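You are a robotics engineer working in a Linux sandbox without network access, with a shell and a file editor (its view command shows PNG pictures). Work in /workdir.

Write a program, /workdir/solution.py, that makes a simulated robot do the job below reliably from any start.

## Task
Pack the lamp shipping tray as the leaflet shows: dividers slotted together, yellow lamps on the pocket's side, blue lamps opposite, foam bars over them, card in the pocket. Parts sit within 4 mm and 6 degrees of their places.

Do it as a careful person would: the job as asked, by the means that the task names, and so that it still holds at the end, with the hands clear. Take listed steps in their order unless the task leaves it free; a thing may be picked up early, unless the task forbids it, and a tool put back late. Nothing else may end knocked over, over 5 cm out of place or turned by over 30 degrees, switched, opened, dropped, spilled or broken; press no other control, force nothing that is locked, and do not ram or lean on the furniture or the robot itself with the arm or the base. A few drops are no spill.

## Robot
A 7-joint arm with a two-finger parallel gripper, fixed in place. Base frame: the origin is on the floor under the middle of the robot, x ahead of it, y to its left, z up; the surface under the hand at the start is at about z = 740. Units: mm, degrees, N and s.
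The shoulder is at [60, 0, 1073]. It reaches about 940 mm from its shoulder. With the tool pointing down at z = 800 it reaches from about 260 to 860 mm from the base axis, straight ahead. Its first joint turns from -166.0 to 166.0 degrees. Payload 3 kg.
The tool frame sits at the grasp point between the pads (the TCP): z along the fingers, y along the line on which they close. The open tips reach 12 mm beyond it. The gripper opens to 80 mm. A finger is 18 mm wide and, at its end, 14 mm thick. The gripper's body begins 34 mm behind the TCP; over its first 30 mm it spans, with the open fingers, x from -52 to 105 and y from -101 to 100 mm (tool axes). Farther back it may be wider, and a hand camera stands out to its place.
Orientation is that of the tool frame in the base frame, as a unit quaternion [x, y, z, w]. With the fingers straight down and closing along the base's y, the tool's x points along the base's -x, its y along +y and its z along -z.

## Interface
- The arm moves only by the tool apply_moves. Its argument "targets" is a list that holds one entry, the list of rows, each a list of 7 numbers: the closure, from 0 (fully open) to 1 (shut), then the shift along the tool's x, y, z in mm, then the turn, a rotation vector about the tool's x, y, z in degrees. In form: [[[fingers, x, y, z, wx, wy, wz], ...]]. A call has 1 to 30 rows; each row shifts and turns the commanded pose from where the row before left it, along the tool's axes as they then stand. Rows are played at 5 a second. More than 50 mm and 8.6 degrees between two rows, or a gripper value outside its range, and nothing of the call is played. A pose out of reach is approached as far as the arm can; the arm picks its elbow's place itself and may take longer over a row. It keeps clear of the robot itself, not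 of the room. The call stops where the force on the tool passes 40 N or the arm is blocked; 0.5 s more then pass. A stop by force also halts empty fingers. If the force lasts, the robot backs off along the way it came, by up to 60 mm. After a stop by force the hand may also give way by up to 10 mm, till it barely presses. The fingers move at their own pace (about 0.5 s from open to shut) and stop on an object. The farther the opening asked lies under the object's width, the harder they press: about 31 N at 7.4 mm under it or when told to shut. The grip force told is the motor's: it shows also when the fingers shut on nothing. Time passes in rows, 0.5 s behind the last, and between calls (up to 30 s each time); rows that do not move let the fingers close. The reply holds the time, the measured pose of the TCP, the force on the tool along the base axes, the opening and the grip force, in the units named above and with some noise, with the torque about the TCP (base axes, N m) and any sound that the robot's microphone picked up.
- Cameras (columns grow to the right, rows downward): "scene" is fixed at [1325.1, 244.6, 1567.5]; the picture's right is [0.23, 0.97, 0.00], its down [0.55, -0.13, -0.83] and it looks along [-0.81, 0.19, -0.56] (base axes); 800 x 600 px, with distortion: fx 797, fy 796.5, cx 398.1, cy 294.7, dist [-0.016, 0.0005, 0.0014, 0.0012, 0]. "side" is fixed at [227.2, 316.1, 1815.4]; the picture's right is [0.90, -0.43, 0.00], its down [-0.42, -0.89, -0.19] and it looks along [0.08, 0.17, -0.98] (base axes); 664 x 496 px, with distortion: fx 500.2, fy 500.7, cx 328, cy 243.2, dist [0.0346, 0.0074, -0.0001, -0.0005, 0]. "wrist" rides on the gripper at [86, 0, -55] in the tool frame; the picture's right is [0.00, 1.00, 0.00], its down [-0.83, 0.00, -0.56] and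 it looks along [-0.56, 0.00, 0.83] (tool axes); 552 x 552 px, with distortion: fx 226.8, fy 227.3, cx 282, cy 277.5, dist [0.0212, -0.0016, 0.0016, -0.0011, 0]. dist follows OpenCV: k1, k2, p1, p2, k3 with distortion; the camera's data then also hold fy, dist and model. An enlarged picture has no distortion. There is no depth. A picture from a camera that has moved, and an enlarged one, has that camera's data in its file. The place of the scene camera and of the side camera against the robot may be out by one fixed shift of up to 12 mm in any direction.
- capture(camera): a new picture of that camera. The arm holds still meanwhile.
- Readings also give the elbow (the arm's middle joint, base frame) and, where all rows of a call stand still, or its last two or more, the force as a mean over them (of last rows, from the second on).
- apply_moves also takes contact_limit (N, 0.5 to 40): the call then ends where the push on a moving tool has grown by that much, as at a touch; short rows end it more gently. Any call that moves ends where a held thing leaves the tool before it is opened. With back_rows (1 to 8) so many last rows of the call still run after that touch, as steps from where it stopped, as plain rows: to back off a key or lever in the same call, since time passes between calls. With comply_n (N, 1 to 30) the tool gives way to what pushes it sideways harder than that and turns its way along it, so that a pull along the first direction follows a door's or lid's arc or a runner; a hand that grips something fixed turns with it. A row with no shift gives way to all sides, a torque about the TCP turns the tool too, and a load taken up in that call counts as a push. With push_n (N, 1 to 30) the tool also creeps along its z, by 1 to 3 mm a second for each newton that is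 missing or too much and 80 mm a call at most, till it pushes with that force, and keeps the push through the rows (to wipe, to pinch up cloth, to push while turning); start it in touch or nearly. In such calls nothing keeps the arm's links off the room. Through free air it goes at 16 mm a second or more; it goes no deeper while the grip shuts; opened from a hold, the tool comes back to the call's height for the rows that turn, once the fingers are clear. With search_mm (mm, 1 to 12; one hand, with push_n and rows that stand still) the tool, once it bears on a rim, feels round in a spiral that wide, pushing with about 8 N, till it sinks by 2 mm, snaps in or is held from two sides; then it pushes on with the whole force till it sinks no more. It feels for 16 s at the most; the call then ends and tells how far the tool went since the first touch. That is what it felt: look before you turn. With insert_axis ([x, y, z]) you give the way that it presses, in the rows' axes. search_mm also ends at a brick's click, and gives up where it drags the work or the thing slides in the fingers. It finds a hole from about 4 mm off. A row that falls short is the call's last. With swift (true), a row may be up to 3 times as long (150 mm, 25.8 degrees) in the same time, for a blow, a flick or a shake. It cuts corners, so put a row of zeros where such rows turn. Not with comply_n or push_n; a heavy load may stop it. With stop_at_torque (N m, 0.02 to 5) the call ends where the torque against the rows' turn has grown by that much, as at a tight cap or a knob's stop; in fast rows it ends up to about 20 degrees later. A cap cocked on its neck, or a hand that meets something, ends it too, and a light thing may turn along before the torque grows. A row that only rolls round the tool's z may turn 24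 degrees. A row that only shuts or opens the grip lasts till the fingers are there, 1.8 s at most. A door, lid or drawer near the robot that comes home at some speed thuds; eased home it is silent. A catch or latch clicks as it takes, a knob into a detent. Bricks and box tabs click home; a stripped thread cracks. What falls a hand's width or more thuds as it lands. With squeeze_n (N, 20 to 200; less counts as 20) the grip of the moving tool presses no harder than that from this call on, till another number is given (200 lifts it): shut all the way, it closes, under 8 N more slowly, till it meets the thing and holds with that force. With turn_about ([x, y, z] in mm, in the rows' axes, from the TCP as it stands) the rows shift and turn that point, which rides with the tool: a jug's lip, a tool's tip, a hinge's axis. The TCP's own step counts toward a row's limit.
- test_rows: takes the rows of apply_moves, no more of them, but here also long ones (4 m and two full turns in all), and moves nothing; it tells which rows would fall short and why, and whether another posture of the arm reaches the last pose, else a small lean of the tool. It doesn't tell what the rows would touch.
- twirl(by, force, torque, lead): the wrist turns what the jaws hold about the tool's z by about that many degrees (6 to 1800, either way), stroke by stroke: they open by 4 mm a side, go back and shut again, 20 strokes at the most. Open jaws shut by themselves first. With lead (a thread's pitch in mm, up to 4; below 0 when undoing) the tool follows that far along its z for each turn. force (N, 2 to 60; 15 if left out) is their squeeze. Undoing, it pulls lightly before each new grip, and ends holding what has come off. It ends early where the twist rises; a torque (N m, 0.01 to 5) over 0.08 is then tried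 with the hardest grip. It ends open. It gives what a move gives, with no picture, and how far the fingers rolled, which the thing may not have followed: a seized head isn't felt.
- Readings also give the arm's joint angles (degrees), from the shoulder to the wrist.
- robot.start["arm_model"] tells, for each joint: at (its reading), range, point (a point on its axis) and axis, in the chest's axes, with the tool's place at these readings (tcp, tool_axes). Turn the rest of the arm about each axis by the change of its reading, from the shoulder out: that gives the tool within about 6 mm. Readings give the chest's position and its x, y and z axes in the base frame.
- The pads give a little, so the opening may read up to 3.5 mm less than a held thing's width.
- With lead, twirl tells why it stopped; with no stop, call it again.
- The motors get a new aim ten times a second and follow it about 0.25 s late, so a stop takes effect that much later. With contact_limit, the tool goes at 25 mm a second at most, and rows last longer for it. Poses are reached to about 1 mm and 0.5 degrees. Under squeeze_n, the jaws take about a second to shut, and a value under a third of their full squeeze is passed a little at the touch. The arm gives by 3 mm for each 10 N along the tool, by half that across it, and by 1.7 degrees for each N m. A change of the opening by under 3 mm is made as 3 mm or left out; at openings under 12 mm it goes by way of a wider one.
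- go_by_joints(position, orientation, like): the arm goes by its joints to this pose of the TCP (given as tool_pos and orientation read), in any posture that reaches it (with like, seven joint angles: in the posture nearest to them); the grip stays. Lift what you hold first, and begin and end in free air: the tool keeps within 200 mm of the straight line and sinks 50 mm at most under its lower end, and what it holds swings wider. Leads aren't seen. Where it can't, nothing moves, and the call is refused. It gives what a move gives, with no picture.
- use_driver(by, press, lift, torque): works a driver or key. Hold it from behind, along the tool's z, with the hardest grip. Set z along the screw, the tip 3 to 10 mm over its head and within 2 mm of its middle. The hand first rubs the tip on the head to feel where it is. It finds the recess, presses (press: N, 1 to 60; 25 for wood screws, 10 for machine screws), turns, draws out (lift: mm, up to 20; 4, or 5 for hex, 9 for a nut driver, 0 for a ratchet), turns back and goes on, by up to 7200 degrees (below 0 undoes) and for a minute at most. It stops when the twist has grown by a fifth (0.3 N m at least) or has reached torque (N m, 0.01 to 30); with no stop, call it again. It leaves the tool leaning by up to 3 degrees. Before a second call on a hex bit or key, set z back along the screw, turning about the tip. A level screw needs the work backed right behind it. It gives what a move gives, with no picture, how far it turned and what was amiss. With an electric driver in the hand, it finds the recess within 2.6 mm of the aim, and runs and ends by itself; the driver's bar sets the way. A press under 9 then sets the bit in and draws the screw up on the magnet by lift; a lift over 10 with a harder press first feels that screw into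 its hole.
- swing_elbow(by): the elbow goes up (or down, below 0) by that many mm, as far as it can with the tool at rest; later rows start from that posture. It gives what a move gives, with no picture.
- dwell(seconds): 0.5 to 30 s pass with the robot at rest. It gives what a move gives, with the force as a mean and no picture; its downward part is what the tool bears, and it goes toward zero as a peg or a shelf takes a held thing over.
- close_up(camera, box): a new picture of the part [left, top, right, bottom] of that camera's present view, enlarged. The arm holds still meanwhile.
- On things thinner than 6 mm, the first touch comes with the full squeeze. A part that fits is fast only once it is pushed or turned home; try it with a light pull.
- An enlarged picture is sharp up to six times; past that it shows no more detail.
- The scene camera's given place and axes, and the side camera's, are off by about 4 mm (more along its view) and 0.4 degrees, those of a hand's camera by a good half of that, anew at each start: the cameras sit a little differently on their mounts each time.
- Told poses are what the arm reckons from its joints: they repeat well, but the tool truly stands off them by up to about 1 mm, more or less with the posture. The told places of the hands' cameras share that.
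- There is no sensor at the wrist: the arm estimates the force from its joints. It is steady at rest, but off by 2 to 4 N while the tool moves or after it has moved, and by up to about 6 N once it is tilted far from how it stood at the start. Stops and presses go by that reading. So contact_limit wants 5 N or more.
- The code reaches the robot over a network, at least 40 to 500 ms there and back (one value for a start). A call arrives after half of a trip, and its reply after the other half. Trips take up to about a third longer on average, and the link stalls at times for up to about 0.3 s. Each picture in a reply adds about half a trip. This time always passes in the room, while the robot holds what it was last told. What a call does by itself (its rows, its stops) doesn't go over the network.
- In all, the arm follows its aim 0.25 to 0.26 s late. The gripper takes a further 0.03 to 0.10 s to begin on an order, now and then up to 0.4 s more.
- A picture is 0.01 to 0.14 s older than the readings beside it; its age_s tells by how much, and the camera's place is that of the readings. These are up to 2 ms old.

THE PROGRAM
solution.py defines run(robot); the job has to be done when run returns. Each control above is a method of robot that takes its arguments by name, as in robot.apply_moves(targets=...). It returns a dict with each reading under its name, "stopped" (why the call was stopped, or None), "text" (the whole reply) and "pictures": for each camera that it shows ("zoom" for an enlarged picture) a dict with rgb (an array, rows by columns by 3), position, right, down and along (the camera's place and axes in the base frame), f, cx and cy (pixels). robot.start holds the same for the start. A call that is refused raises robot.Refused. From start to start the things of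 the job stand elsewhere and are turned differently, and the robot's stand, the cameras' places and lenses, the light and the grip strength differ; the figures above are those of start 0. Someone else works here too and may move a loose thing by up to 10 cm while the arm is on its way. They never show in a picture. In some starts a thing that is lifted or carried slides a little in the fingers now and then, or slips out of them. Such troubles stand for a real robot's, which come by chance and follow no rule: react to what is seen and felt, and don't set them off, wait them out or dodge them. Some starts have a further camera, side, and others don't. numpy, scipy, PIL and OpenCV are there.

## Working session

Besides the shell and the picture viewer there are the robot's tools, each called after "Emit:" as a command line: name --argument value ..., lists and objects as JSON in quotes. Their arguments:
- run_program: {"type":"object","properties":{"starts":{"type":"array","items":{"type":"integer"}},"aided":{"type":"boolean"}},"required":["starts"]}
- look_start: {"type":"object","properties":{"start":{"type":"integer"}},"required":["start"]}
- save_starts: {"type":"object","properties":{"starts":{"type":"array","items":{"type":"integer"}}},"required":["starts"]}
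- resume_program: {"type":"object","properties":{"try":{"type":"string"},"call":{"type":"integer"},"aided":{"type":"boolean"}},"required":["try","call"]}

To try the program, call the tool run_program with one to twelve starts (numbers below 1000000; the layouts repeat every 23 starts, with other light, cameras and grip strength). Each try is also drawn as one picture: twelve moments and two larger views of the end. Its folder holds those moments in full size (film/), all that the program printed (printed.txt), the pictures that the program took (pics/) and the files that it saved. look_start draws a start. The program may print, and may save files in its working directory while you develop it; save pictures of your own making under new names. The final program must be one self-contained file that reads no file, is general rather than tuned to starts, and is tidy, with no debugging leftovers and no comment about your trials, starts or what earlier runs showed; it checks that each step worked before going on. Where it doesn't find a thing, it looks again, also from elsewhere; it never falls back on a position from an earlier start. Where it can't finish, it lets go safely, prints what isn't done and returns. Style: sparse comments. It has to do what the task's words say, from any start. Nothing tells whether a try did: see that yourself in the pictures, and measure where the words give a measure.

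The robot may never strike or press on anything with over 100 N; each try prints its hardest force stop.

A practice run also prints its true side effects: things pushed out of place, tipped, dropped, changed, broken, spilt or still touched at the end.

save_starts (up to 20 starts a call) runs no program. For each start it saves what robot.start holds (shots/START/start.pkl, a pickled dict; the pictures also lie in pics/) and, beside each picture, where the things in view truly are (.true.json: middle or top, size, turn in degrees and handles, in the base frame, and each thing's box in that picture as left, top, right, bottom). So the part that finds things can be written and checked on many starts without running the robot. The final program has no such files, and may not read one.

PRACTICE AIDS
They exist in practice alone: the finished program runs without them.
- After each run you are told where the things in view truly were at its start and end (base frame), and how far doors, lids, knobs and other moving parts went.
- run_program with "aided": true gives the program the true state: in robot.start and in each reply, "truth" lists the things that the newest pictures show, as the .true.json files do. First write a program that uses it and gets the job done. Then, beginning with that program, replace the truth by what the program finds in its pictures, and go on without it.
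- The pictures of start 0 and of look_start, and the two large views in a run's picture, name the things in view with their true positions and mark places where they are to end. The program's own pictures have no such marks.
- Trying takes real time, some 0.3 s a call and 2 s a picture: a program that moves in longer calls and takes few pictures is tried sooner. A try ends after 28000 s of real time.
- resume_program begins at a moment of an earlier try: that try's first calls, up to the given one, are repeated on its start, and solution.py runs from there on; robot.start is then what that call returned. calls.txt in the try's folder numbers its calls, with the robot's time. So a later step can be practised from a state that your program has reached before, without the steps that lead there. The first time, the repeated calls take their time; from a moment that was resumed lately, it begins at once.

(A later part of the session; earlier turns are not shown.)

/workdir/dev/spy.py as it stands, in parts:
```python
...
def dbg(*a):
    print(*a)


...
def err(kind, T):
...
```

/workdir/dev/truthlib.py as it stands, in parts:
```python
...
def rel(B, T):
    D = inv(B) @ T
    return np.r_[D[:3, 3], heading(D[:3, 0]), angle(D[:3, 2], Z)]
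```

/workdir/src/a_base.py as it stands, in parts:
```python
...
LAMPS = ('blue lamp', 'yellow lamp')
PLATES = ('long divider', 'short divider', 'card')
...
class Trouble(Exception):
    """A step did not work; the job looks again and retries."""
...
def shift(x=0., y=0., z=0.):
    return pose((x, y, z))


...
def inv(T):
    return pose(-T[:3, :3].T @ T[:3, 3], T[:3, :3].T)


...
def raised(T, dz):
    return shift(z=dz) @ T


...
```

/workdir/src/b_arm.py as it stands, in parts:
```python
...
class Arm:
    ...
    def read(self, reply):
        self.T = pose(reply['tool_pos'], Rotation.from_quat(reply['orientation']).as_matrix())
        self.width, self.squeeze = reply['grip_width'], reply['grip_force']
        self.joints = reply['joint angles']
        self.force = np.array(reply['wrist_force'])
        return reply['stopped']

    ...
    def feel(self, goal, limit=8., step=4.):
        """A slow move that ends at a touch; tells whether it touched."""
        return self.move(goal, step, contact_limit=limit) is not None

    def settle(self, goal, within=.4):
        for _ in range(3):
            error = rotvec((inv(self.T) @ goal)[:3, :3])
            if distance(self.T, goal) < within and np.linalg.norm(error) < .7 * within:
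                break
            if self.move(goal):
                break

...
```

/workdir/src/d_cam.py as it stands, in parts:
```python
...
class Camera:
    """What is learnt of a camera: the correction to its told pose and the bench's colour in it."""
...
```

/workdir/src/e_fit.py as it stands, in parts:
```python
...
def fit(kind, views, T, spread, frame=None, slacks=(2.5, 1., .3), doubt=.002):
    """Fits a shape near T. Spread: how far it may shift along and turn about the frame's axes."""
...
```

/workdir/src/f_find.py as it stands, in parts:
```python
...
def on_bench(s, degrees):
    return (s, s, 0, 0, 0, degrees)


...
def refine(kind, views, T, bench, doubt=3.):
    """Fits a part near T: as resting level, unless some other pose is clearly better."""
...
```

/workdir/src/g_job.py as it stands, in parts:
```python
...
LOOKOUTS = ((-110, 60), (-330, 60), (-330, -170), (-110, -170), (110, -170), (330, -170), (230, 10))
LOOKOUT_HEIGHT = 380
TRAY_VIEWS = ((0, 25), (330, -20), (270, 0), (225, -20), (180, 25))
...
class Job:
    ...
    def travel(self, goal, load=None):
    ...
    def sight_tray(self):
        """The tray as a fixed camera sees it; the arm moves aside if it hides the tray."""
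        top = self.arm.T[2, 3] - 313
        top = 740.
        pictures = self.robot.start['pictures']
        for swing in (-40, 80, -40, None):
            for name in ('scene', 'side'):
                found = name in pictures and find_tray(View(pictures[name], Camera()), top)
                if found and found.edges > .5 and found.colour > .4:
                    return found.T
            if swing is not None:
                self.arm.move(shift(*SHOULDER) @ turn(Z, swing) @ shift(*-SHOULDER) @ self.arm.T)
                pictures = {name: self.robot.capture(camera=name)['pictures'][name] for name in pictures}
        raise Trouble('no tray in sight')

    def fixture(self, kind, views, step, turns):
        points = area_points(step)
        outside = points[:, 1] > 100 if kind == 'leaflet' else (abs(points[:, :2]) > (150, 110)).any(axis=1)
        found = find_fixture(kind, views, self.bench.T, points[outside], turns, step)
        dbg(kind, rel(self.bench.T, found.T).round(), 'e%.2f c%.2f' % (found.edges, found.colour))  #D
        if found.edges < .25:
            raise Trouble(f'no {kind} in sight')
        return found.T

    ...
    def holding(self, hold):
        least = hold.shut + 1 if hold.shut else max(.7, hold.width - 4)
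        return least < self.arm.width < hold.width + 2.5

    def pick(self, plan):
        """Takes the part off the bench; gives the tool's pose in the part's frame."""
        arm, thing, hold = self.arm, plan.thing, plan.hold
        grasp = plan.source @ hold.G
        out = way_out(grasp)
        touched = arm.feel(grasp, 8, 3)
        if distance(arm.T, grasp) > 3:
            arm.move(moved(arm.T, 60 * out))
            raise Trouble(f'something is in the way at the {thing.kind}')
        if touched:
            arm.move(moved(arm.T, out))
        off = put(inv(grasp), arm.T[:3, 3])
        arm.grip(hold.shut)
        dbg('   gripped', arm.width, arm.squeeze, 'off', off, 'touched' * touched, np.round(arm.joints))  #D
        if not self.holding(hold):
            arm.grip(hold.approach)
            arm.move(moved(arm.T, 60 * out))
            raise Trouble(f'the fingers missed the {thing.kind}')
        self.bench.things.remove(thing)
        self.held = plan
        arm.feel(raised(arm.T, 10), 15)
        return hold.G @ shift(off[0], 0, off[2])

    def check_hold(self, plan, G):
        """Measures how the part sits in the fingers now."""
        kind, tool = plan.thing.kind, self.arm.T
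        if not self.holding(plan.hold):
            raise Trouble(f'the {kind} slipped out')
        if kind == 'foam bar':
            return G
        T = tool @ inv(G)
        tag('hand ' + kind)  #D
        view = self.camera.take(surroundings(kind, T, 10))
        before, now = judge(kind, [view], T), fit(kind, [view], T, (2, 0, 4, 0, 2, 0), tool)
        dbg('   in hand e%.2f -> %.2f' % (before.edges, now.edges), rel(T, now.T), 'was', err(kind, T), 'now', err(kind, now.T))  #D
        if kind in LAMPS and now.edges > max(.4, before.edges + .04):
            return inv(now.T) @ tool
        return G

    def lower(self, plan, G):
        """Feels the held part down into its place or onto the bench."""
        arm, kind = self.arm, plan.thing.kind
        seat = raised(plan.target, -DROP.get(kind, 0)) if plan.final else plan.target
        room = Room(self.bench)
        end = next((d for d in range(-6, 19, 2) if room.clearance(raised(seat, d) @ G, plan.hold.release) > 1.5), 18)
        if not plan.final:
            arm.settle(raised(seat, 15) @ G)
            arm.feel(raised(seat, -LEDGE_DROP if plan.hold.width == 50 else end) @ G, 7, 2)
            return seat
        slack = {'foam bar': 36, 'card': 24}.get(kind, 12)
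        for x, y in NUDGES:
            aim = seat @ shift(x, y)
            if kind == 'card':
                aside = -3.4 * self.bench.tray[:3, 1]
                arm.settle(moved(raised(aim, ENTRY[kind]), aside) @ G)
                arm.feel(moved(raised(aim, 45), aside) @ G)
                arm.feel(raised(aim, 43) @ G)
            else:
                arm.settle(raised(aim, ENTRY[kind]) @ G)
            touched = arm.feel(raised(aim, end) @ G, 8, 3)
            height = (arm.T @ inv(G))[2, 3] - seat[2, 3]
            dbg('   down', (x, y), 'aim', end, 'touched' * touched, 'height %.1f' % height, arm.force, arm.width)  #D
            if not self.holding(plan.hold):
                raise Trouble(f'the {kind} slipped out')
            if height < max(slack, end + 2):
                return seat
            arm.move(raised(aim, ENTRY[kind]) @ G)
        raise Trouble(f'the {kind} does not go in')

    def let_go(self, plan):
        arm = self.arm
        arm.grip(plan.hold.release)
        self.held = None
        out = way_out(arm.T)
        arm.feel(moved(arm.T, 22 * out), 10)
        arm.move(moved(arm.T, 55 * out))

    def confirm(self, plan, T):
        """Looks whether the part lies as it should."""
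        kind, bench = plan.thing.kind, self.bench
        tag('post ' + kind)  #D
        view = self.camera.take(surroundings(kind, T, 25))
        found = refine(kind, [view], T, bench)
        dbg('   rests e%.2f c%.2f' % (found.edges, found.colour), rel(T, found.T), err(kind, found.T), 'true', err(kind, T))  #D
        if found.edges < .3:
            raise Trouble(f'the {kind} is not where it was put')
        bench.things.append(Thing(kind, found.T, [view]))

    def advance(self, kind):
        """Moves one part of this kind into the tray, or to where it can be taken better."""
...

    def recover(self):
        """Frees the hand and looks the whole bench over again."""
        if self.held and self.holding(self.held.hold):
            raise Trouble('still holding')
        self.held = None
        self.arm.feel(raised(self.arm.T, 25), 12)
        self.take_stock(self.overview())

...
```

```bash
cd /workdir; cat dev/lib.py dev/spy.py dev/truthlib.py dev/util.py dev/mk.sh; ls runs/010_start6 runs/010_start6/pics | head -100
```

```text
import sys,glob,pickle,time,os
sys.path.insert(0,'/workdir/dev')
for f in sorted(glob.glob('/workdir/src/*.py'))+['/workdir/dev/truthlib.py']:
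    exec(compile(open(f).read(),f,'exec'))
from util import load,show
from tr import truth,frame
np.set_printoptions(suppress=True,linewidth=200,precision=2)
def toolof(d): return pose(d['tool_pos'],Rotation.from_quat(d['orientation']).as_matrix())
def view(f,cam):
    d=load(f); v=View(d,cam,toolof(d),d['grip']) if d['rgb'].shape[1]==552 else View(d,cam); v.d=d; v.name=f; return v
def pics(run,pat): return sorted(glob.glob(f'/workdir/runs/{run}/p*{pat}*.pkl'))
def trueT(s):
    O,ex,ey=frame(s); return pose([O[0],O[1],740],np.array([ex,ey,Z]).T)
def rough_cam(run):
    cam=Camera(); s=int(run.split('start')[1]); B=trueT(s)
    if os.path.exists(f'/workdir/runs/{run}/cal.npy'): cam.mount[:]=np.load(f'/workdir/runs/{run}/cal.npy')[4:10]
    cam.learn_grey([view(f,cam) for f in pics(run,'wide')[:6]],put(B,lattice(span(-400,400,10),span(-260,140,10),[0]))); return cam
def calT(run): c=np.load(f'/workdir/runs/{run}/cal.npy'); return shift(c[0],c[1],c[2]-70)@turn(Z,c[3])
PAL=np.array([(150,90,30),(255,230,0),(255,90,170),(0,80,255),(0,200,0),(155,155,155),(90,110,110),(0,0,0)],float)
def paint(v): return (np.clip(v.colours@PAL,0,255)*np.where(v.open,1,.3)[...,None]).astype(np.uint8)
def edgeim(v,s=1):
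    e=v.edges(s); m=np.clip(np.linalg.norm(e,axis=2),0,1); h=(np.arctan2(e[...,1],e[...,0])%(2*np.pi))/(2*np.pi)*179
    return cv2.cvtColor(np.stack([h,np.full_like(h,200),m*255],-1).astype(np.uint8),cv2.COLOR_HSV2RGB)
def overlay(v,items,sc=1.):
    im=cv2.resize(np.clip(255*(v.rgb/255.)**.7,0,255).astype(np.uint8),None,fx=sc,fy=sc,interpolation=cv2.INTER_CUBIC)
    for kind,T in items:
        L=SHAPES[kind].lines_seen(put(inv(T),v.eye))
        if not len(L): continue
        a=v.project(put(T,L[:,:3]-.8*L[:,3:6])); b=v.project(put(T,L[:,:3]+.8*L[:,3:6]))
        for p,q in zip(a,b): cv2.line(im,tuple((((p+.5)*sc-.5)*16).astype(int)),tuple((((q+.5)*sc-.5)*16).astype(int)),(255,0,0) if 'lamp' not in kind else (255,0,255),1,cv2.LINE_AA,4)
    return im
def tthings(v): return true_things(v.d['truth'])
def rel(B,T):
    D=inv(B)@T; return np.r_[D[:3,3],heading(D[:3,0]),angle(D[:3,2],Z)]
def dbg(*a):
    if os.environ.get('DBG'): print(*a)


# DEV instrumentation
import pickle
import time
np.set_printoptions(suppress=True, linewidth=200, precision=1)
SPY = None


class Spy:
    def __init__(self, robot):
        self.robot, self.start, self.n, self.tag, self.last = robot, robot.start, 0, '', robot.start
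        self.truth = robot.start.get('truth')
        self.Refused, self.calls, self.t0 = robot.Refused, 0, time.time()
        self.B = true_frame(self.truth) if self.truth else None

    def __getattr__(self, name):
        def call(**kw):
            r = getattr(self.robot, name)(**kw)
            self.calls += 1
            self.truth = r.get('truth', self.truth)
            if 'tool_pos' in r:
                self.last = r
            if r.get('stopped') and 'as was asked' not in r['stopped']:
                print('   stop@%d:' % self.calls, r['stopped'][:70], np.round(r.get('wrist_force', 0), 1))
            if 'heard' in r['text']:
                print('   sound@%d:' % self.calls, [l for l in r['text'].split('\n') if 'heard' in l][:2])
            if name in ('capture', 'close_up'):
                d = dict(list(r['pictures'].values())[0])
                d.update(png=cv2.imencode('.png', d['rgb'][..., ::-1])[1].tobytes(), truth=r.get('truth'), call=self.calls,
                         tool_pos=self.last['tool_pos'], orientation=self.last['orientation'], grip=self.last['grip_width'])
                del d['rgb']
                pickle.dump(d, open('p%03d_%s.pkl' % (self.n, self.tag.replace(' ', '_')), 'wb'))
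                self.n += 1
            return r
        return call


def spy(robot):
    global SPY
    SPY = Spy(robot)
    return SPY


def tag(name):
    SPY.tag = name


def calls():
    return '[call %d p%d t%.0f real %.0f]' % (SPY.calls, SPY.n, SPY.last['time_s'], time.time() - SPY.t0)


def dbg(*a):
    print(*a)


def true_T():
    return SPY.B if SPY.B is not None else np.eye(4)


def err(kind, T):
    if not SPY.truth:
        return ''
    c = [t for t in true_things(SPY.truth) if t.kind == kind]
    if not c:
        return 'unseen'
    t = min(c, key=lambda t: distance(t.T, T))
    return 'err%s tilt %.0f/%.0f' % (true_T()[:3, :3].T @ (T[:3, 3] - t.T[:3, 3]), angle(T[:3, 2], Z), t.raw['tilt'])


def report(job):
    b = job.bench
    for t in b.things:
        print('  stock', t.kind, rel(b.T, t.T).round(), err(t.kind, t.T))
    print('  missing', {k: job.missing(k) for k in PLACES if job.missing(k)}, 'front', b.front, calls())
    save(job, 'state%03d.pkl' % SPY.n)


def save(job, name):
    b = job.bench
    pickle.dump(dict(T=b.T, tray=b.tray, stand=b.stand, rack=b.rack, fixtures=b.fixtures, clutter=b.clutter, front=b.front,
                     things=[(t.kind, t.T) for t in b.things], mount=job.camera.mount, grey=job.camera.grey, tool=job.arm.T), open(name, 'wb'))


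def finish(job):
    if job.bench:
        save(job, 'state_end.pkl')
    print('END', calls())
    print(' ' * 2500)


# DEV: truth helpers
KIND = {'long divider': 'long divider', 'short divider': 'short divider', 'green batch card': 'card',
        'yellow stick lamp': 'yellow lamp', 'blue stick lamp': 'blue lamp', 'pink foam bar': 'foam bar'}


def true_things(truth):
    out = []
    for t in truth:
        if t['name'] in KIND and 'size' in t:
            th = Thing(KIND[t['name']], shift(*t['centre']) @ turn(Z, t['yaw']))
            th.raw = t
            if not any(o.kind == th.kind and distance(o.T, th.T) < 3 for o in out):
                out.append(th)
    return out


def true_frame(truth):
    card = [t for t in true_things(truth) if t.kind == 'card']
    if not card:
        return None
    T = card[0].T @ turn(Z, -90) @ shift(-179, 50, 0)
    T[2, 3] = 740
    return T


def rel(B, T):
    D = inv(B) @ T
    return np.r_[D[:3, 3], heading(D[:3, 0]), angle(D[:3, 2], Z)]
import pickle,numpy as np,cv2,sys
from PIL import Image
sys.path.insert(0,'/workdir/dev')
from mont import mont
def load(f):
    d=pickle.load(open(f,'rb'))
    if 'png' in d: d['rgb']=cv2.imdecode(np.frombuffer(d['png'],np.uint8),1)[...,::-1].copy()
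    return d
def show(ims,name,cols=3,sc=1.0):
    Image.fromarray(mont(ims,cols,sc)).save(f'/workdir/v/{name}.png')
from scipy.spatial.transform import Rotation as Rot
class Cam0:
    def __init__(s,d,fix=np.zeros(6)):
        s.rgb=d['rgb']; R=np.array([d['right'],d['down'],d['along']],float)
        u,_,vt=np.linalg.svd(R); R=u@vt
        s.p=np.array(d['position'],float)+R.T@fix[:3]
        s.R=Rot.from_rotvec(fix[3:],degrees=True).as_matrix().T@R
        s.f=d['f']; s.fy=d.get('fy',d['f']); s.cx=d['cx']; s.cy=d['cy']; s.dist=np.array(d.get('dist',[0]*5),float)
    def project(s,P):
        q=(np.asarray(P,float)-s.p)@s.R.T
        x,y=q[...,0]/q[...,2],q[...,1]/q[...,2]
        k1,k2,p1,p2,k3=s.dist; r=x*x+y*y; g=1+r*(k1+r*(k2+r*k3))
        return np.stack([s.cx+s.f*(x*g+2*p1*x*y+p2*(r+2*x*x)), s.cy+s.fy*(y*g+p1*(r+2*y*y)+2*p2*x*y)],-1)
    def plane(s,O,ex,ey,xr,yr,res):
        xs=np.arange(xr[0],xr[1],res); ys=np.arange(yr[1],yr[0],-res)
        P=np.array(O,float)+xs[None,:,None]*np.array(ex,float)+ys[:,None,None]*np.array(ey,float)
        uv=s.project(P).astype(np.float32)
        return cv2.remap(s.rgb,uv[...,0],uv[...,1],cv2.INTER_CUBIC)
def grid(im,xr,yr,res,step=10):
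    im=im.copy()
    for x in np.arange(np.ceil(xr[0]/step)*step,xr[1],step):
        u=int(round((x-xr[0])/res)); cv2.line(im,(u,0),(u,8),(0,255,255),1); cv2.putText(im,f'{x:.0f}',(u-10,20),0,.35,(0,255,255),1)
        for y in np.arange(np.ceil(yr[0]/step)*step,yr[1],step):
            v=int(round((yr[1]-y)/res)); cv2.circle(im,(u,v),1,(0,255,255),-1)
    for y in np.arange(np.ceil(yr[0]/step)*step,yr[1],step):
        v=int(round((yr[1]-y)/res)); cv2.putText(im,f'{y:.0f}',(2,v+4),0,.35,(0,255,255),1)
    return im
cd /workdir
if [ "$1" = final ]; then cat src/*.py | grep -v '#D$' > solution.py; else cat src/*.py dev/truthlib.py dev/spy.py $2 > solution.py; fi
python3 -c "import ast;ast.parse(open('/workdir/solution.py').read())"; wc -l solution.py
runs/010_start6:
calls.txt
film
film.png
p000_wide.pkl
p001_wide.pkl
p002_wide.pkl
p003_wide.pkl
p004_wide.pkl
p005_wide.pkl
p006_wide.pkl
p007_cal.pkl
p008_cal.pkl
p009_cal.pkl
p010_cal.pkl
p011_cal.pkl
p012_pre_long_divider.pkl
p013_low_long_divider.pkl
p014_hand_long_divider.pkl
p015_post_long_divider.pkl
p016_pre_short_divider.pkl
p017_low_short_divider.pkl
p018_hand_short_divider.pkl
p019_post_short_divider.pkl
p020_pre_short_divider.pkl
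p021_low_short_divider.pkl
p022_hand_short_divider.pkl
pics
printed.txt
solution.py
state012.pkl
state_end.pkl

runs/010_start6/pics:
000_scene.json
000_scene.png
000_side.json
000_side.png
000_wrist.json
000_wrist.png
006_wrist.json
006_wrist.png
012_wrist.json
012_wrist.png
018_wrist.json
018_wrist.png
023_wrist.json
023_wrist.png
029_wrist.json
029_wrist.png
035_wrist.json
035_wrist.png
041_wrist.json
041_wrist.png
044_zoom.json
044_zoom.png
046_zoom.json
046_zoom.png
049_zoom.json
049_zoom.png
051_zoom.json
051_zoom.png
054_zoom.json
054_zoom.png
057_wrist.json
057_wrist.png
061_zoom.json
061_zoom.png
072_zoom.json
072_zoom.png
081_zoom.json
081_zoom.png
084_wrist.json
084_wrist.png
088_zoom.json
088_zoom.png
098_zoom.json
098_zoom.png
107_zoom.json
107_zoom.png
109_wrist.json
109_wrist.png
114_zoom.json
114_zoom.png
123_zoom.json
123_zoom.png
```

```bash
cd /workdir; python3 - <<'E'
import re
s=open('src/g_job.py').read()
s=s.replace("""        top = self.arm.T[2, 3] - 313
        top = 740.
        pictures""","""        pictures""").replace("Camera()), top)","Camera()), BENCH_TOP)")
s=s.replace("LOOKOUT_HEIGHT = 380","BENCH_TOP, LOOKOUT_HEIGHT = 740., 380")
s=s.replace("""        if kind == 'foam bar':
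            return G
        T = tool""","""        if kind not in LAMPS:
            dbg('   in hand', err(kind, tool @ inv(G)))  #D
            return G
        T = tool""")
s=s.replace("if kind in LAMPS and now.edges > max(.4, before.edges + .04):","if now.edges > max(.4, before.edges + .04):")
s=s.replace("""        found = refine(kind, [view], T, bench)
        dbg('   rests""","""        found = refine(kind, [view], T, bench)
        if plan.final:
            seated = fit(kind, [view], T, on_bench(1, .7), slacks=(1, .3), doubt=.01)
            dbg('   seated e%.2f c%.2f' % (seated.edges, seated.colour), rel(T, seated.T))  #D
            if kind in PLATES or seated.edges > found.edges - .08:
                found = seated
        dbg('   rests""")
s=s.replace("""        if found.edges < .3:
            raise Trouble(f'the {kind} is not where it was put')""","""        if found.edges < .25:
            raise Trouble(f'the {kind} is not where it was put')""")
s=s.replace("""        self.held = plan
        arm.feel(raised(arm.T, 10), 15)
        return hold.G @ shift(off[0], 0, off[2])
""","""        self.held = plan
        plan.G = hold.G @ shift(off[0], 0, off[2])
        arm.feel(raised(arm.T, 10), 15)
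        return plan.G
""")
s=s.replace("""        if self.held and self.holding(self.held.hold):
            raise Trouble('still holding')
        self.held = None
""","""        if self.held and self.holding(self.held.hold):
            self.put_back(self.held)
        self.held = None
""")
s=s.replace("""    def recover(self):""","""    def put_back(self, plan):
        plan.target, plan.final = plan.source, False
        self.travel(raised(plan.target, 62) @ plan.G, (plan.thing.kind, plan.G))
        self.lower(plan, plan.G)
        self.let_go(plan)

    def recover(self):""")
s=s.replace("""            arm.settle(raised(seat, 15) @ G)
""","""            arm.settle(raised(seat, 45) @ G)
""")
open('src/g_job.py','w').write(s)
E
sh dev/mk.sh dev
```

```text
1740 solution.py
```

Emit:
run_program --starts '[6,0,2,4]' --aided true

```text
start 6: the program ran to its end; ended at 664 s after 420 calls; force stops 0; side effects: none; picture: runs/011_start6/film.png
truly, at the start (base frame, mm): long divider middle [631.0, 570.0, 771.0], turned 90.0 degrees; short divider middle [532.0, 570.0, 771.0], turned 90.0 degrees; short divider middle [565.0, 570.0, 771.0], turned 90.0 degrees; short divider middle [598.0, 570.0, 771.0], turned 90.0 degrees; green batch card middle [499.0, 570.0, 783.0], turned 90.0 degrees; yellow stick lamp middle [-23.0, 773.0, 797.0], turned 72.0 degrees; yellow stick lamp middle [159.0, 395.0, 797.0], turned 134.0 degrees; yellow stick lamp middle [-24.0, 621.0, 797.0], turned -51.0 degrees; yellow stick lamp middle [250.0, 751.0, 797.0], turned -38.0 degrees; pink foam bar middle [330.0, 401.0, 749.0], turned 1.0 degrees; blue stick lamp middle [-53.0, 526.0, 797.0], turned -163.0 degrees; blue stick lamp middle [80.0, 388.0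, 797.0], turned -179.0 degrees; blue stick lamp middle [92.0, 802.0, 797.0], turned 158.0 degrees; blue stick lamp middle [-24.0, 402.0, 797.0], turned 163.0 degrees; pink foam bar middle [290.0, 491.0, 749.0], turned 0.0 degrees; lamp shipping tray middle [320.0, 616.0, 775.0], turned 0.0 degrees
truly, at the end (base frame, mm): long divider middle [321.0, 620.0, 799.0], turned -180.0 degrees; short divider middle [375.0, 620.0, 799.0], turned 90.0 degrees; short divider middle [267.0, 620.0, 799.0], turned 90.0 degrees; short divider middle [321.0, 619.0, 799.0], turned 90.0 degrees; green batch card middle [266.0, 540.0, 802.0], turned -180.0 degrees; yellow stick lamp middle [347.0, 587.0, 803.0], turned 72.0 degrees; yellow stick lamp middle [240.0, 586.0, 803.0], turned 135.0 degrees; yellow stick lamp middle [294.0, 588.0, 803.0], turned -51.0 degrees; yellow stick lamp middle [401.0, 588.0, 803.0], turned -53.0 degrees; pink foam bar middle [321.0, 653.0, 833.0], turned 0.0 degrees; blue stick lamp middle [347.0, 653.0, 803.0], turned -164.0 degrees; blue stick lamp middle [402.0, 654.0, 803.0], turned -134.0 degrees; blue stick lamp middle [294.0, 653.0, 803.0], turned -68.0 degrees; blue stick lamp middle [239.0, 653.0, 803.0], turned 163.0 degrees; pink foam bar middle [320.0, 587.0, 833.0], turned 0.0 degrees; lamp shipping tray middle [321.0, 617.0, 775.0], turned 0.0 degrees

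start 0: the program ran to its end; ended at 636 s after 383 calls; force stops 0; side effects: none; picture: runs/011_start0/film.png
truly, at the start (base frame, mm): long divider middle [669.0, 552.0, 765.0], turned 88.0 degrees; short divider middle [532.0, 570.0, 771.0], turned 90.0 degrees; short divider middle [565.0, 570.0, 771.0], turned 90.0 degrees; short divider middle [598.0, 570.0, 771.0], turned 90.0 degrees; green batch card middle [499.0, 570.0, 783.0], turned 90.0 degrees; yellow stick lamp middle [148.0, 733.0, 797.0], turned -103.0 degrees; yellow stick lamp middle [-9.0, 763.0, 797.0], turned -6.0 degrees; yellow stick lamp middle [129.0, 386.0, 797.0], turned 116.0 degrees; yellow stick lamp middle [81.0, 758.0, 797.0], turned 162.0 degrees; pink foam bar middle [291.0, 392.0, 749.0], turned 175.0 degrees; blue stick lamp middle [-35.0, 566.0, 797.0], turned 39.0 degrees; blue stick lamp middle [-19.0, 675.0, 797.0], turned 0.0 degrees; blue stick lamp middle [52.0, 601.0, 805.0], turned 0.0 degrees; blue stick lamp middle [-34.0, 439.0, 797.0], turned -53.0 degrees; pink foam bar middle [341.0, 483.0, 749.0], turned -1.0 degrees; yellow lead middle [-115.0, 518.0, 743.0]
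truly, at the end (base frame, mm): long divider middle [320.0, 620.0, 799.0], turned -180.0 degrees; short divider middle [374.0, 621.0, 799.0], turned 90.0 degrees; short divider middle [321.0, 620.0, 799.0], turned 90.0 degrees; short divider middle [266.0, 620.0, 799.0], turned 90.0 degrees; green batch card middle [266.0, 542.0, 802.0], turned -180.0 degrees; yellow stick lamp middle [240.0, 586.0, 803.0], turned -103.0 degrees; yellow stick lamp middle [347.0, 587.0, 803.0], turned -6.0 degrees; yellow stick lamp middle [294.0, 587.0, 803.0], turned 116.0 degrees; yellow stick lamp middle [401.0, 587.0, 803.0], turned 162.0 degrees; pink foam bar middle [321.0, 654.0, 833.0], turned 180.0 degrees; blue stick lamp middle [293.0, 652.0, 803.0], turned 39.0 degrees; blue stick lamp middle [401.0, 654.0, 803.0], turned 45.0 degrees; blue stick lamp middle [240.0, 653.0, 803.0], turned 0.0 degrees; blue stick lamp middle [347.0, 653.0, 803.0], turned -53.0 degrees; pink foam bar middle [321.0, 587.0, 833.0], turned 0.0 degrees; lamp shipping tray middle [320.0, 616.0, 775.0], turned 0.0 degrees

start 2: the program ran to its end; ended at 754 s after 432 calls; force stops 0; side effects: none; picture: runs/011_start2/film.png
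truly, at the start (base frame, mm): long divider middle [632.0, 236.0, 765.0], turned 42.0 degrees; short divider middle [496.0, 310.0, 771.0], turned 45.0 degrees; short divider middle [520.0, 286.0, 771.0], turned 45.0 degrees; short divider middle [543.0, 263.0, 771.0], turned 45.0 degrees; green batch card middle [473.0, 333.0, 783.0], turned 45.0 degrees; yellow stick lamp middle [138.0, 537.0, 805.0], turned -45.0 degrees; yellow stick lamp middle [-10.0, 585.0, 797.0], turned 142.0 degrees; yellow stick lamp middle [226.0, 624.0, 805.0], turned -45.0 degrees; yellow stick lamp middle [24.0, 523.0, 797.0], turned -13.0 degrees; pink foam bar middle [163.0, 409.0, 749.0], turned -46.0 degrees; blue stick lamp middle [175.0, 488.0, 797.0], turned 83.0 degrees; blue stick lamp middle [283.0, 817.0, 797.0], turned -99.0 degrees; blue stick lamp middle [365.0, 702.0, 797.0], turned -51.0 degrees; blue stick lamp middle [96.0, 716.0, 797.0], turned 176.0 degrees; pink foam bar middle [312.0, 370.0, 749.0], turned -42.0 degrees; yellow lead middle [2.0, 731.0, 743.0]
truly, at the end (base frame, mm): long divider middle [382.0, 496.0, 799.0], turned 135.0 degrees; short divider middle [420.0, 457.0, 799.0], turned 45.0 degrees; short divider middle [382.0, 495.0, 799.0], turned 45.0 degrees; short divider middle [344.0, 534.0, 799.0], turned 45.0 degrees; green batch card middle [289.0, 478.0, 802.0], turned 135.0 degrees; yellow stick lamp middle [416.0, 414.0, 803.0], turned -44.0 degrees; yellow stick lamp middle [339.0, 491.0, 803.0], turned 142.0 degrees; yellow stick lamp middle [301.0, 530.0, 803.0], turned -45.0 degrees; yellow stick lamp middle [378.0, 453.0, 803.0], turned -13.0 degrees; pink foam bar middle [407.0, 519.0, 833.0], turned -45.0 degrees; blue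 stick lamp middle [387.0, 538.0, 803.0], turned 82.0 degrees; blue stick lamp middle [462.0, 461.0, 803.0], turned -24.0 degrees; blue stick lamp middle [348.0, 576.0, 803.0], turned -52.0 degrees; blue stick lamp middle [424.0, 500.0, 803.0], turned 175.0 degrees; pink foam bar middle [359.0, 473.0, 833.0], turned -45.0 degrees; lamp shipping tray middle [379.0, 493.0, 775.0], turned -45.0 degrees

start 4: the program ran to its end; ended at 679 s after 403 calls; force stops 0; side effects: none; picture: runs/011_start4/film.png
truly, at the start (base frame, mm): long divider middle [811.0, 218.0, 765.0], turned 46.0 degrees; short divider middle [673.0, 274.0, 771.0], turned 45.0 degrees; short divider middle [697.0, 251.0, 771.0], turned 45.0 degrees; short divider middle [720.0, 228.0, 771.0], turned 45.0 degrees; green batch card middle [650.0, 298.0, 783.0], turned 45.0 degrees; yellow stick lamp middle [540.0, 740.0, 797.0], turned -166.0 degrees; yellow stick lamp middle [230.0, 635.0, 797.0], turned 69.0 degrees; yellow stick lamp middle [333.0, 441.0, 797.0], turned -175.0 degrees; yellow stick lamp middle [439.0, 748.0, 797.0], turned -106.0 degrees; pink foam bar middle [417.0, 291.0, 749.0], turned -41.0 degrees; blue stick lamp middle [220.0, 466.0, 797.0], turned -19.0 degrees; blue stick lamp middle [267.0, 422.0, 797.0], turned -153.0 degrees; blue stick lamp middle [419.0, 815.0, 797.0], turned 112.0 degrees; blue stick lamp middle [170.0, 539.0, 797.0], turned 116.0 degrees; pink foam bar middle [484.0, 339.0, 749.0], turned -49.0 degrees; lamp shipping tray middle [556.0, 457.0, 775.0], turned -45.0 degrees
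truly, at the end (base frame, mm): long divider middle [558.0, 460.0, 799.0], turned 135.0 degrees; short divider middle [596.0, 422.0, 799.0], turned 45.0 degrees; short divider middle [559.0, 460.0, 799.0], turned 45.0 degrees; short divider middle [521.0, 498.0, 799.0], turned 45.0 degrees; green batch card middle [466.0, 443.0, 802.0], turned 135.0 degrees; yellow stick lamp middle [554.0, 418.0, 803.0], turned -106.0 degrees; yellow stick lamp middle [516.0, 456.0, 803.0], turned 69.0 degrees; yellow stick lamp middle [479.0, 494.0, 803.0], turned -175.0 degrees; yellow stick lamp middle [592.0, 379.0, 803.0], turned -167.0 degrees; pink foam bar middle [583.0, 484.0, 833.0], turned -45.0 degrees; blue stick lamp middle [563.0, 503.0, 803.0], turned -19.0 degrees; blue stick lamp middle [639.0, 426.0, 803.0], turned -153.0 degrees; blue stick lamp middle [601.0, 464.0, 803.0], turned 67.0 degrees; blue stick lamp middle [525.0, 541.0, 803.0], turned 116.0 degrees; pink foam bar middle [535.0, 437.0, 833.0], turned -45.0 degrees; lamp shipping tray middle [556.0, 457.0, 775.0], turned -45.0 degrees
```

View /workdir/runs/011_start2/film.png

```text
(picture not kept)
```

```bash
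cd /workdir; for s in 6 0 2 4; do echo == $s; grep -E "Looking|Stopped|MOVED|STAGE|missing|stop@|sound@|END|packed|Not done" runs/011_start$s/printed.txt | cut -c1-200; done; grep -E -A8 "^(foam bar|card) " runs/011_start2/printed.txt | cut -c1-170
```

```text
== 6
  missing {} front -275.0 [call 43 p12 t54 real 68]
   stop@199: stopped in row 4: the held thing left the tool; the commanded pose is  [0.7 0.1 1.7]
Looking again: stopped in row 4: the held thing left the tool; the commanded pose is now the measured one
  missing {} front -275.0 [call 230 p45 t354 real 220]
foam bar STAGE cost 63 G [-54.   0.   6.] [-9.  9. 90.] from [ -30. -129.    9. -180.    0.] to [ -60. -200.    9.  180.    0.] [call 358 p68 t572 real 352]
   stop@373: stopped in row 11: the held thing left the tool; the commanded pose is [1.1 0.8 0.8]
The tray is packed.
END [call 420 p77 t664 real 395]
== 0
  missing {} front -275.0 [call 43 p12 t55 real 74]
foam bar STAGE cost 47 G [0. 0. 6.] [-0. -0. 90.] from [  20. -137.    9.  179.    0.] to [  60. -200.    9.  180.    0.] [call 316 p59 t531 real 322]
The tray is packed.
END [call 383 p68 t636 real 372]
== 2
  missing {} front -274.5 [call 45 p12 t62 real 72]
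foam bar STAGE cost 34 G [0. 0. 6.] [-0. -0. 90.] from [  39. -138.    9. -177.    0.] to [-100. -220.    9.  180.    0.] [call 329 p59 t588 real 354]
Looking again: the fingers missed the foam bar
  missing {} front -274.5 [call 393 p71 t685 real 396]
The tray is packed.
END [call 432 p77 t754 real 427]
== 4
  missing {} front -274.5 [call 43 p12 t54 real 65]
blue lamp STAGE cost 143 G [ 0.  0. 38.] [ -0. -32.   0.] from [-350.  153.   57.  105.    0.] to [-360.    0.   57.  105.    0.] [call 192 p36 t314 real 197]
foam bar STAGE cost 36 G [0. 0. 6.] [-0. -0. 90.] from [  33. -138.    9.  176.    0.] to [  80. -200.    9.  180.    0.] [call 344 p63 t580 real 342]
The tray is packed.
END [call 403 p72 t679 real 389]
foam bar packs cost 16 G [0. 0. 6.] [-0.  0.  0.] from [ -94. -216.    9.   -0.    0.] to [ 0. 33. 96. -0.  0.] [call 308 p56 t556 real 334]
   look e0.75 c0.75 shift [-0.3  0.4  0. ] err[-0.5  0.2  0.3] tilt 0/0
       foam bar [ -94. -215.    9.   -1.    0.] e0.79 c0.75
       foam bar [ -41. -216.    9.   -1.    0.] e0.66 c0.62
       foam bar [-142. -215.    9.   -1.    0.] e0.48 c0.62
   look e0.71 c0.75 shift [0.2 0.1 0. ] err[-0.3  0.4  0.3] tilt 0/0
       foam bar [ -40. -216.    9.   -1.    0.] e0.64 c0.62
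       foam bar [ -94. -216.    9.   -1.    0.] e0.71 c0.75
       foam bar [-149. -215.    9.   -1.    0.] e0.56 c0.62
--
foam bar STAGE cost 34 G [0. 0. 6.] [-0. -0. 90.] from [  39. -138.    9. -177.    0.] to [-100. -220.    9.  180.    0.] [call 329 p59 t588 real 354]
   look e0.74 c0.84 shift [0.2 0.  0. ] err[0.2 0.2 0.3] tilt 0/0
       foam bar [  39. -138.    9.    3.    0.] e0.74 c0.84
       foam bar [  -5. -140.    9.    3.    0.] e0.49 c0.65
       foam bar [  90. -135.    9.    3.    0.] e0.48 c0.64
   look e0.72 c0.67 shift [-0.3 -0.1  0. ] err[-0.   0.1  0.3] tilt 0/0
       foam bar [  39. -138.    9.    3.    0.] e0.73 c0.67
       foam bar [  -5. -140.    9.    3.    0.] e0.56 c0.56
       foam bar [  93. -135.    9.    3.    0.] e0.58 c0.54
--
foam bar packs cost 24 G [0. 0. 6.] [-0.  0.  0.] from [-100. -220.    9.   -0.    0.] to [  0. -33.  96.  -0.   0.] [call 349 p62 t625 real 370]
   look e0.79 c0.75 shift [-0.2 -0.1  0. ] err[0.  0.6 0.3] tilt 0/0
       foam bar [ -99. -220.    9.   -0.    0.] e0.79 c0.75
       foam bar [ -46. -220.    9.   -0.    0.] e0.66 c0.62
       foam bar [-148. -219.    9.   -0.    0.] e0.48 c0.62
   look e0.69 c0.69 shift [-0. -0.  0.] err[0.  0.6 0.3] tilt 0/0
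       foam bar [ -46. -220.    9.   -0.    0.] e0.65 c0.68
       foam bar [-100. -219.    9.   -0.    0.] e0.69 c0.69
       foam bar [   8. -220.    9.   -0.    0.] e0.66 c0.56
--
foam bar packs cost 24 G [0. 0. 6.] [-0.  0.  0.] from [ -99. -220.    9.   -0.    0.] to [  0. -33.  96.  -0.   0.] [call 393 p71 t685 real 397]
   look e0.73 c0.75 shift [-0.4  0.3  0. ] err[-0.3  0.7  0.3] tilt 0/0
       foam bar [-100. -219.    9.   -0.    0.] e0.79 c0.75
       foam bar [ -46. -219.    9.   -0.    0.] e0.65 c0.62
       foam bar [-148. -219.    9.   -0.    0.] e0.47 c0.62
   look e0.71 c0.73 shift [0.2 0.3 0. ] err[-0.1  1.   0.3] tilt 0/0
       foam bar [ -46. -219.    9.   -0.    0.] e0.65 c0.68
       foam bar [-154. -219.    9.   -0.    0.] e0.57 c0.64
       foam bar [-100. -219.    9.   -0.    0.] e0.72 c0.69
--
card packs cost 44 G [19.   0.  34.5] [-0. 12.  0.] from [179. -50.  44. -90.   0.] to [-55. -78.  77.  -0.   0.] [call 413 p74 t721 real 414]
   look e0.64 c0.29 shift [0.5 0.  0. ] err[-0.   1.   0.8] tilt 0/0
   look e0.72 c0.38 shift [-0.1 -0.1  0. ] err[0.  0.9 0.8] tilt 0/0
   gripped 1.5 38.0 off [ 0.2  0.5 -0.5]  [ 49.  20.  -7. 141.  22.   8. -24.]
   in hand err[-1.   0.4  0.5] tilt 0/0
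   down (0, 0) aim 2  height 1.3 [ 0.2  1.  -0.3] 1.5
   seated e0.61 c0.38 [0.  1.3 0.  0.2 0. ]
   rests e0.61 c0.38 [0.  1.3 0.  0.2 0. ] err[-1.4  0.9  0.8] tilt 0/1 true err[-1.4 -0.4  0.8] tilt 0/1
The tray is packed.
```

```bash
cd /workdir; grep -v "^       " runs/011_start2/printed.txt | grep -B6 "Looking" | cut -c1-170; grep -v "^       " runs/011_start6/printed.txt | grep -B5 -A3 "stop@" | cut -c1-170; for s in 6 0 2 4; do grep -E "in hand|down|rests" runs/011_start$s/printed.txt | grep -E "in hand" | cut -c1-150 | awk 'NR<=4 || NR>=13'; echo; done
```

```text
   in hand err[0.4 0.  6.8] tilt 0/1
   rests e0.75 c0.84 [-0.3  0.1  0.  -0.1  0. ] err[-0.2  0.5  0.3] tilt 0/0 true err[-0.5  0.6  0.3] tilt 0/0
foam bar packs cost 24 G [0. 0. 6.] [-0.  0.  0.] from [-100. -220.    9.   -0.    0.] to [  0. -33.  96.  -0.   0.] [call 349 p62 t625 real 370]
   look e0.79 c0.75 shift [-0.2 -0.1  0. ] err[0.  0.6 0.3] tilt 0/0
   look e0.69 c0.69 shift [-0. -0.  0.] err[0.  0.6 0.3] tilt 0/0
   gripped 30.0 15.0 off [-0.2  0.2  0.3]  [ 68.  23.   5. 149. -15.   8. -46.]
Looking again: the fingers missed the foam bar
   rests e0.62 c0.51 [ 0.6  0.6  0.  -0.2  0. ] err[ 1.3 -0.9  0.1] tilt 0/0 true err[ 0.5 -1.   0.1] tilt 0/0
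blue lamp packs cost 48 G [ 0.  0. 38.] [-0. 15.  0.] from [-228.  183.   57.  -45.    0.] to [-27.  33.  63.  30.   0.] [call 186 p36 t307 real 189]
   look e0.63 c0.45 shift [ 0.2 -0.1  0. ] err[1.9 0.3 0.1] tilt 0/0
   look e0.67 c0.53 shift [-0.2 -0.1  0. ] err[1.6 0.2 0.1] tilt 0/0
   gripped 30.4 33.2 off [-0.1 -0.5 -0.5]  [ 74.  61.  19.  63.  -6.  48. -49.]
   stop@199: stopped in row 4: the held thing left the tool; the commanded pose is  [0.7 0.1 1.7]
Looking again: stopped in row 4: the held thing left the tool; the commanded pose is now the measured one
[call 199 p38 t325 real 196]
  stock long divider [-0. -0. 59. -0.  0.] err[0.4 0.1 0.1] tilt 0/0
--
foam bar STAGE cost 63 G [-54.   0.   6.] [-9.  9. 90.] from [ -30. -129.    9. -180.    0.] to [ -60. -200.    9.  180.    0.] [call 358 p68 t572 real 352]
   look e0.62 c0.70 shift [-0.5  0.4  0. ] err[ 0.9 -0.5  0.1] tilt 0/0
   look e0.57 c0.65 shift [-0.1  0.1  0. ] err[ 0.9 -0.4  0.1] tilt 0/0
   gripped 15.4 20.2 off [-0.  -0.1 -0.3]  [ 57.  35.   5. 126.  22.   9. -51.]
   in hand err[-0.  -0.3  0.2] tilt 0/0
   stop@373: stopped in row 11: the held thing left the tool; the commanded pose is [1.1 0.8 0.8]
   rests e0.73 c0.81 [ 0.2  0.7  0.  -1.   0. ] err[ 0.8 -0.4  0.1] tilt 0/0 true err[1.1 0.3 0.1] tilt 0/0
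foam bar packs cost 32 G [0. 0. 6.] [-0.  0.  0.] from [ -60. -201.    9.   -1.    0.] to [  0. -33.  96.  -0.   0.] [call 377 p71 t602 real 365]
   look e0.69 c0.75 shift [-0.2 -0.   0. ] err[ 1.  -0.4  0.1] tilt 0/0
   in hand err[ 1.4 -0.2  0.3] tilt 0/0
   in hand err[ 0.7 -0.1 -0.3] tilt 0/0
   in hand err[ 0.6 -0.6  0.5] tilt 0/0
   in hand err[ 0.6 -0.2  0.3] tilt 0/1
   in hand err[ 2.2 -0.1 -0.2] tilt 0/0
   in hand err[-0.  -0.3  0.2] tilt 0/0
   in hand err[ 1.  -0.1 -0. ] tilt 0/0
   in hand err[ 0.2 -0.1  0.2] tilt 0/0

   in hand err[-0.6  0.3  0.8] tilt 0/1
   in hand err[-0.1  0.1 -0.4] tilt 0/0
   in hand err[0.1 0.1 1. ] tilt 0/0
   in hand err[-0.4 -0.5  0.2] tilt 0/1
   in hand err[-1.4 -0.4  0.4] tilt 0/0
   in hand err[-0.7 -1.2  0. ] tilt 0/0
   in hand err[-0.1  0.1  1. ] tilt 0/1
   in hand err[-0.3 -0.   0.2] tilt 0/0

   in hand err[-0.2 -0.2 -0.4] tilt 1/0
   in hand err[-0.2 -0.7  2.6] tilt 0/2
   in hand err[-0.   0.4  0.1] tilt 0/0
   in hand err[-0.  -0.5  0. ] tilt 0/1
   in hand err[-0.2  0.6  0.1] tilt 0/0
   in hand err[0.4 0.  6.8] tilt 0/1
   in hand err[-0.3  0.6  0.2] tilt 0/0
   in hand err[-1.   0.4  0.5] tilt 0/0

   in hand err[ 0.  -0.4  1. ] tilt 0/0
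   in hand err[ 0.4 -1.2  1.2] tilt 0/0
   in hand err[ 0.2 -0.4  1.4] tilt 0/0
   in hand err[0.3 0.2 0.2] tilt 1/1
   in hand e0.56 -> 0.72 [-0.3  0.  -0.7 -0.   2.1] was err[-0.2 -0.7  0.7] tilt 0/0 now err[-0.5 -0.5 -0. ] tilt 2/0
   in hand err[1.4 0.1 1.6] tilt 0/1
   in hand err[ 0.  -0.8  0.9] tilt 0/0
   in hand err[0.9 0.1 1.7] tilt 0/1
   in hand err[ 0.2 -0.6  1.1] tilt 0/0
```

```bash
cd /workdir; python3 - <<'E'
s=open('src/g_job.py').read()
s=s.replace("""        least = hold.shut + 1 if hold.shut else max(.7, hold.width - 4)
        return least < self.arm.width < hold.width + 2.5
""","""        least = hold.shut - 3 if hold.shut else max(.7, hold.width - 4)
        return least < self.arm.width < hold.width + 2.5 and self.arm.squeeze > 5
""")
open('src/g_job.py','w').write(s)
E
cat > dev/sum.sh <<'E'
# usage: sum.sh RUNNUMBER
cd /workdir; for d in runs/$1_start*; do echo "== $d"; grep -E "Looking|Stopped|MOVED|STAGE|missing \{'|stop@|sound@|END|Not done|down \([^0]|down \(0, [^0]|Error|line " $d/printed.txt | cut -c1-${2:-170} | head -${3:-30}; done
E
sh dev/mk.sh dev
```

```text
1740 solution.py
```

Emit:
run_program --starts '[5,7,8,9,10,11,12,14]' --aided true

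```text
start 5: the simulator could not run this start; take another

start 7: the simulator could not run this start; take another

start 8: the simulator could not run this start; take another

start 9: the simulator could not run this start; take another

start 10: the simulator could not run this start; take another

start 11: the program ran to its end; ended at 730 s after 395 calls; force stops 0; side effects: none; picture: runs/012_start11/film.png
truly, at the start (base frame, mm): long divider middle [744.0, -322.0, 765.0], turned 8.0 degrees; short divider middle [720.0, -182.0, 771.0], turned 0.0 degrees; short divider middle [720.0, -215.0, 771.0], turned 0.0 degrees; short divider middle [720.0, -248.0, 771.0], turned 0.0 degrees; green batch card middle [720.0, -149.0, 783.0], turned 0.0 degrees; yellow stick lamp middle [586.0, 174.0, 797.0], turned 145.0 degrees; yellow stick lamp middle [650.0, 178.0, 797.0], turned 27.0 degrees; yellow stick lamp middle [895.0, 178.0, 797.0], turned 124.0 degrees; yellow stick lamp middle [702.0, 394.0, 797.0], turned -62.0 degrees; pink foam bar middle [557.0, 24.0, 749.0], turned -99.0 degrees; blue stick lamp middle [554.0, 345.0, 797.0], turned -13.0 degrees; blue stick lamp middle [626.0, 382.0, 797.0], turned 117.0 degrees; blue stick lamp middle [870.0, 362.0, 797.0], turned -176.0 degrees; blue stick lamp middle [792.0, 361.0, 797.0], turned -90.0 degrees; pink foam bar middle [639.0, 30.0, 749.0], turned -90.0 degrees
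truly, at the end (base frame, mm): long divider middle [769.0, 30.0, 799.0], turned 90.0 degrees; short divider middle [770.0, -25.0, 799.0], turned 0.0 degrees; short divider middle [769.0, 29.0, 799.0], turned 0.0 degrees; short divider middle [770.0, 83.0, 799.0], turned 0.0 degrees; green batch card middle [690.0, 86.0, 802.0], turned 90.0 degrees; yellow stick lamp middle [737.0, 56.0, 803.0], turned 145.0 degrees; yellow stick lamp middle [736.0, 2.0, 803.0], turned 26.0 degrees; yellow stick lamp middle [736.0, -51.0, 803.0], turned -176.0 degrees; yellow stick lamp middle [736.0, 111.0, 803.0], turned -62.0 degrees; pink foam bar middle [802.0, 31.0, 833.0], turned -90.0 degrees; blue stick lamp middle [802.0, 3.0, 803.0], turned -13.0 degrees; blue stick lamp middle [803.0, 111.0, 803.0], turned 117.0 degrees; blue stick lamp middle [803.0, 57.0, 803.0], turned -116.0 degrees; blue stick lamp middle [803.0, -51.0, 803.0], turned -60.0 degrees; pink foam bar middle [737.0, 31.0, 833.0], turned 90.0 degrees; lamp shipping tray middle [766.0, 30.0, 775.0], turned -90.0 degrees

start 12: the program ran to its end; ended at 705 s after 374 calls; force stops 0; side effects: none; picture: runs/012_start12/film.png
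truly, at the start (base frame, mm): long divider middle [620.0, 238.0, 765.0], turned 52.0 degrees; short divider middle [496.0, 310.0, 771.0], turned 45.0 degrees; short divider middle [520.0, 286.0, 771.0], turned 45.0 degrees; short divider middle [543.0, 263.0, 771.0], turned 45.0 degrees; green batch card middle [473.0, 333.0, 783.0], turned 45.0 degrees; yellow stick lamp middle [103.0, 474.0, 797.0], turned -145.0 degrees; yellow stick lamp middle [208.0, 801.0, 797.0], turned 76.0 degrees; yellow stick lamp middle [278.0, 815.0, 797.0], turned 92.0 degrees; yellow stick lamp middle [68.0, 700.0, 797.0], turned -161.0 degrees; pink foam bar middle [244.0, 329.0, 749.0], turned -49.0 degrees; blue stick lamp middle [14.0, 482.0, 797.0], turned 95.0 degrees; blue stick lamp middle [39.0, 643.0, 797.0], turned 151.0 degrees; blue stick lamp middle [179.0, 671.0, 805.0], turned -45.0 degrees; blue stick lamp middle [163.0, 762.0, 797.0], turned -153.0 degrees; pink foam bar middle [289.0, 402.0, 749.0], turned -45.0 degrees
truly, at the end (base frame, mm): long divider middle [382.0, 495.0, 799.0], turned 135.0 degrees; short divider middle [420.0, 457.0, 799.0], turned 45.0 degrees; short divider middle [344.0, 533.0, 799.0], turned 45.0 degrees; short divider middle [382.0, 494.0, 799.0], turned 45.0 degrees; green batch card middle [289.0, 478.0, 802.0], turned 135.0 degrees; yellow stick lamp middle [301.0, 528.0, 803.0], turned -145.0 degrees; yellow stick lamp middle [416.0, 414.0, 803.0], turned 91.0 degrees; yellow stick lamp middle [378.0, 453.0, 803.0], turned 137.0 degrees; yellow stick lamp middle [339.0, 491.0, 803.0], turned -162.0 degrees; pink foam bar middle [406.0, 518.0, 833.0], turned -45.0 degrees; blue stick lamp middle [348.0, 576.0, 803.0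], turned 95.0 degrees; blue stick lamp middle [463.0, 461.0, 803.0], turned -164.0 degrees; blue stick lamp middle [425.0, 499.0, 803.0], turned -45.0 degrees; blue stick lamp middle [386.0, 537.0, 803.0], turned -153.0 degrees; pink foam bar middle [359.0, 472.0, 833.0], turned 135.0 degrees; lamp shipping tray middle [379.0, 492.0, 775.0], turned -45.0 degrees
truly, parts that move: light switch rocker turns from -7 (shut) to 7 (open) degrees: 7 at the start, 7 to 7 on the way, 7 at the end

start 14: the simulator could not run this start; take another
```

```bash
cd /workdir; sh dev/sum.sh 012
```

```text
== runs/012_start10
== runs/012_start11
blue lamp STAGE cost 86 G [ 0.  0. 32.] [-0. 42.  0.] from [-332.  101.   57.  -60.    0.] to [-340. -159.   57.    0.    0.] [call 186 p36 t303 real 886]
foam bar STAGE cost 79 G [-54.   0.   6.] [-9.  9. 90.] from [  -0. -131.    9.  180.    0.] to [ -80. -219.    9.    0.    0.] [call 330 p63 t617 real 1460]
END [call 395 p72 t730 real 1514]
== runs/012_start12
foam bar STAGE cost 106 G [-54.   0.   6.] [-0. -0. 90.] from [   0. -131.    9. -180.    0.] to [   0. -220.    9.   -0.    0.] [call 307 p59 t594 real 1455]
   stop@325: stopped in row 8: the held thing left the tool; the commanded pose is  [-1.3 -0.4  0.5]
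END [call 374 p68 t705 real 1509]
== runs/012_start14
== runs/012_start5
   stop@115: stopped in row 4: the held thing left the tool; the commanded pose is  [-1.   0.5 -0.1]
Looking again: stopped in row 4: the held thing left the tool; the commanded pose is now the measured one
blue lamp STAGE cost 95 G [ 0.  0. 32.] [-0. 42.  0.] from [-346.  189.   57.  -60.    0.] to [-340.  -60.   57.   -0.    0.] [call 233 p45 t405 real 966]
== runs/012_start7
== runs/012_start8
== runs/012_start9
   stop@54: stopped in row 7: the held thing left the tool; the commanded pose is  [-1.3  1.3  0.7]
   sound@54: ['heard: thud']
Looking again: stopped in row 7: the held thing left the tool; the commanded pose is now the measured one
   stop@226: stopped in row 5: the held thing left the tool; the commanded pose is  [-2.5  0.2  0.2]
Looking again: stopped in row 5: the held thing left the tool; the commanded pose is now the measured one
```

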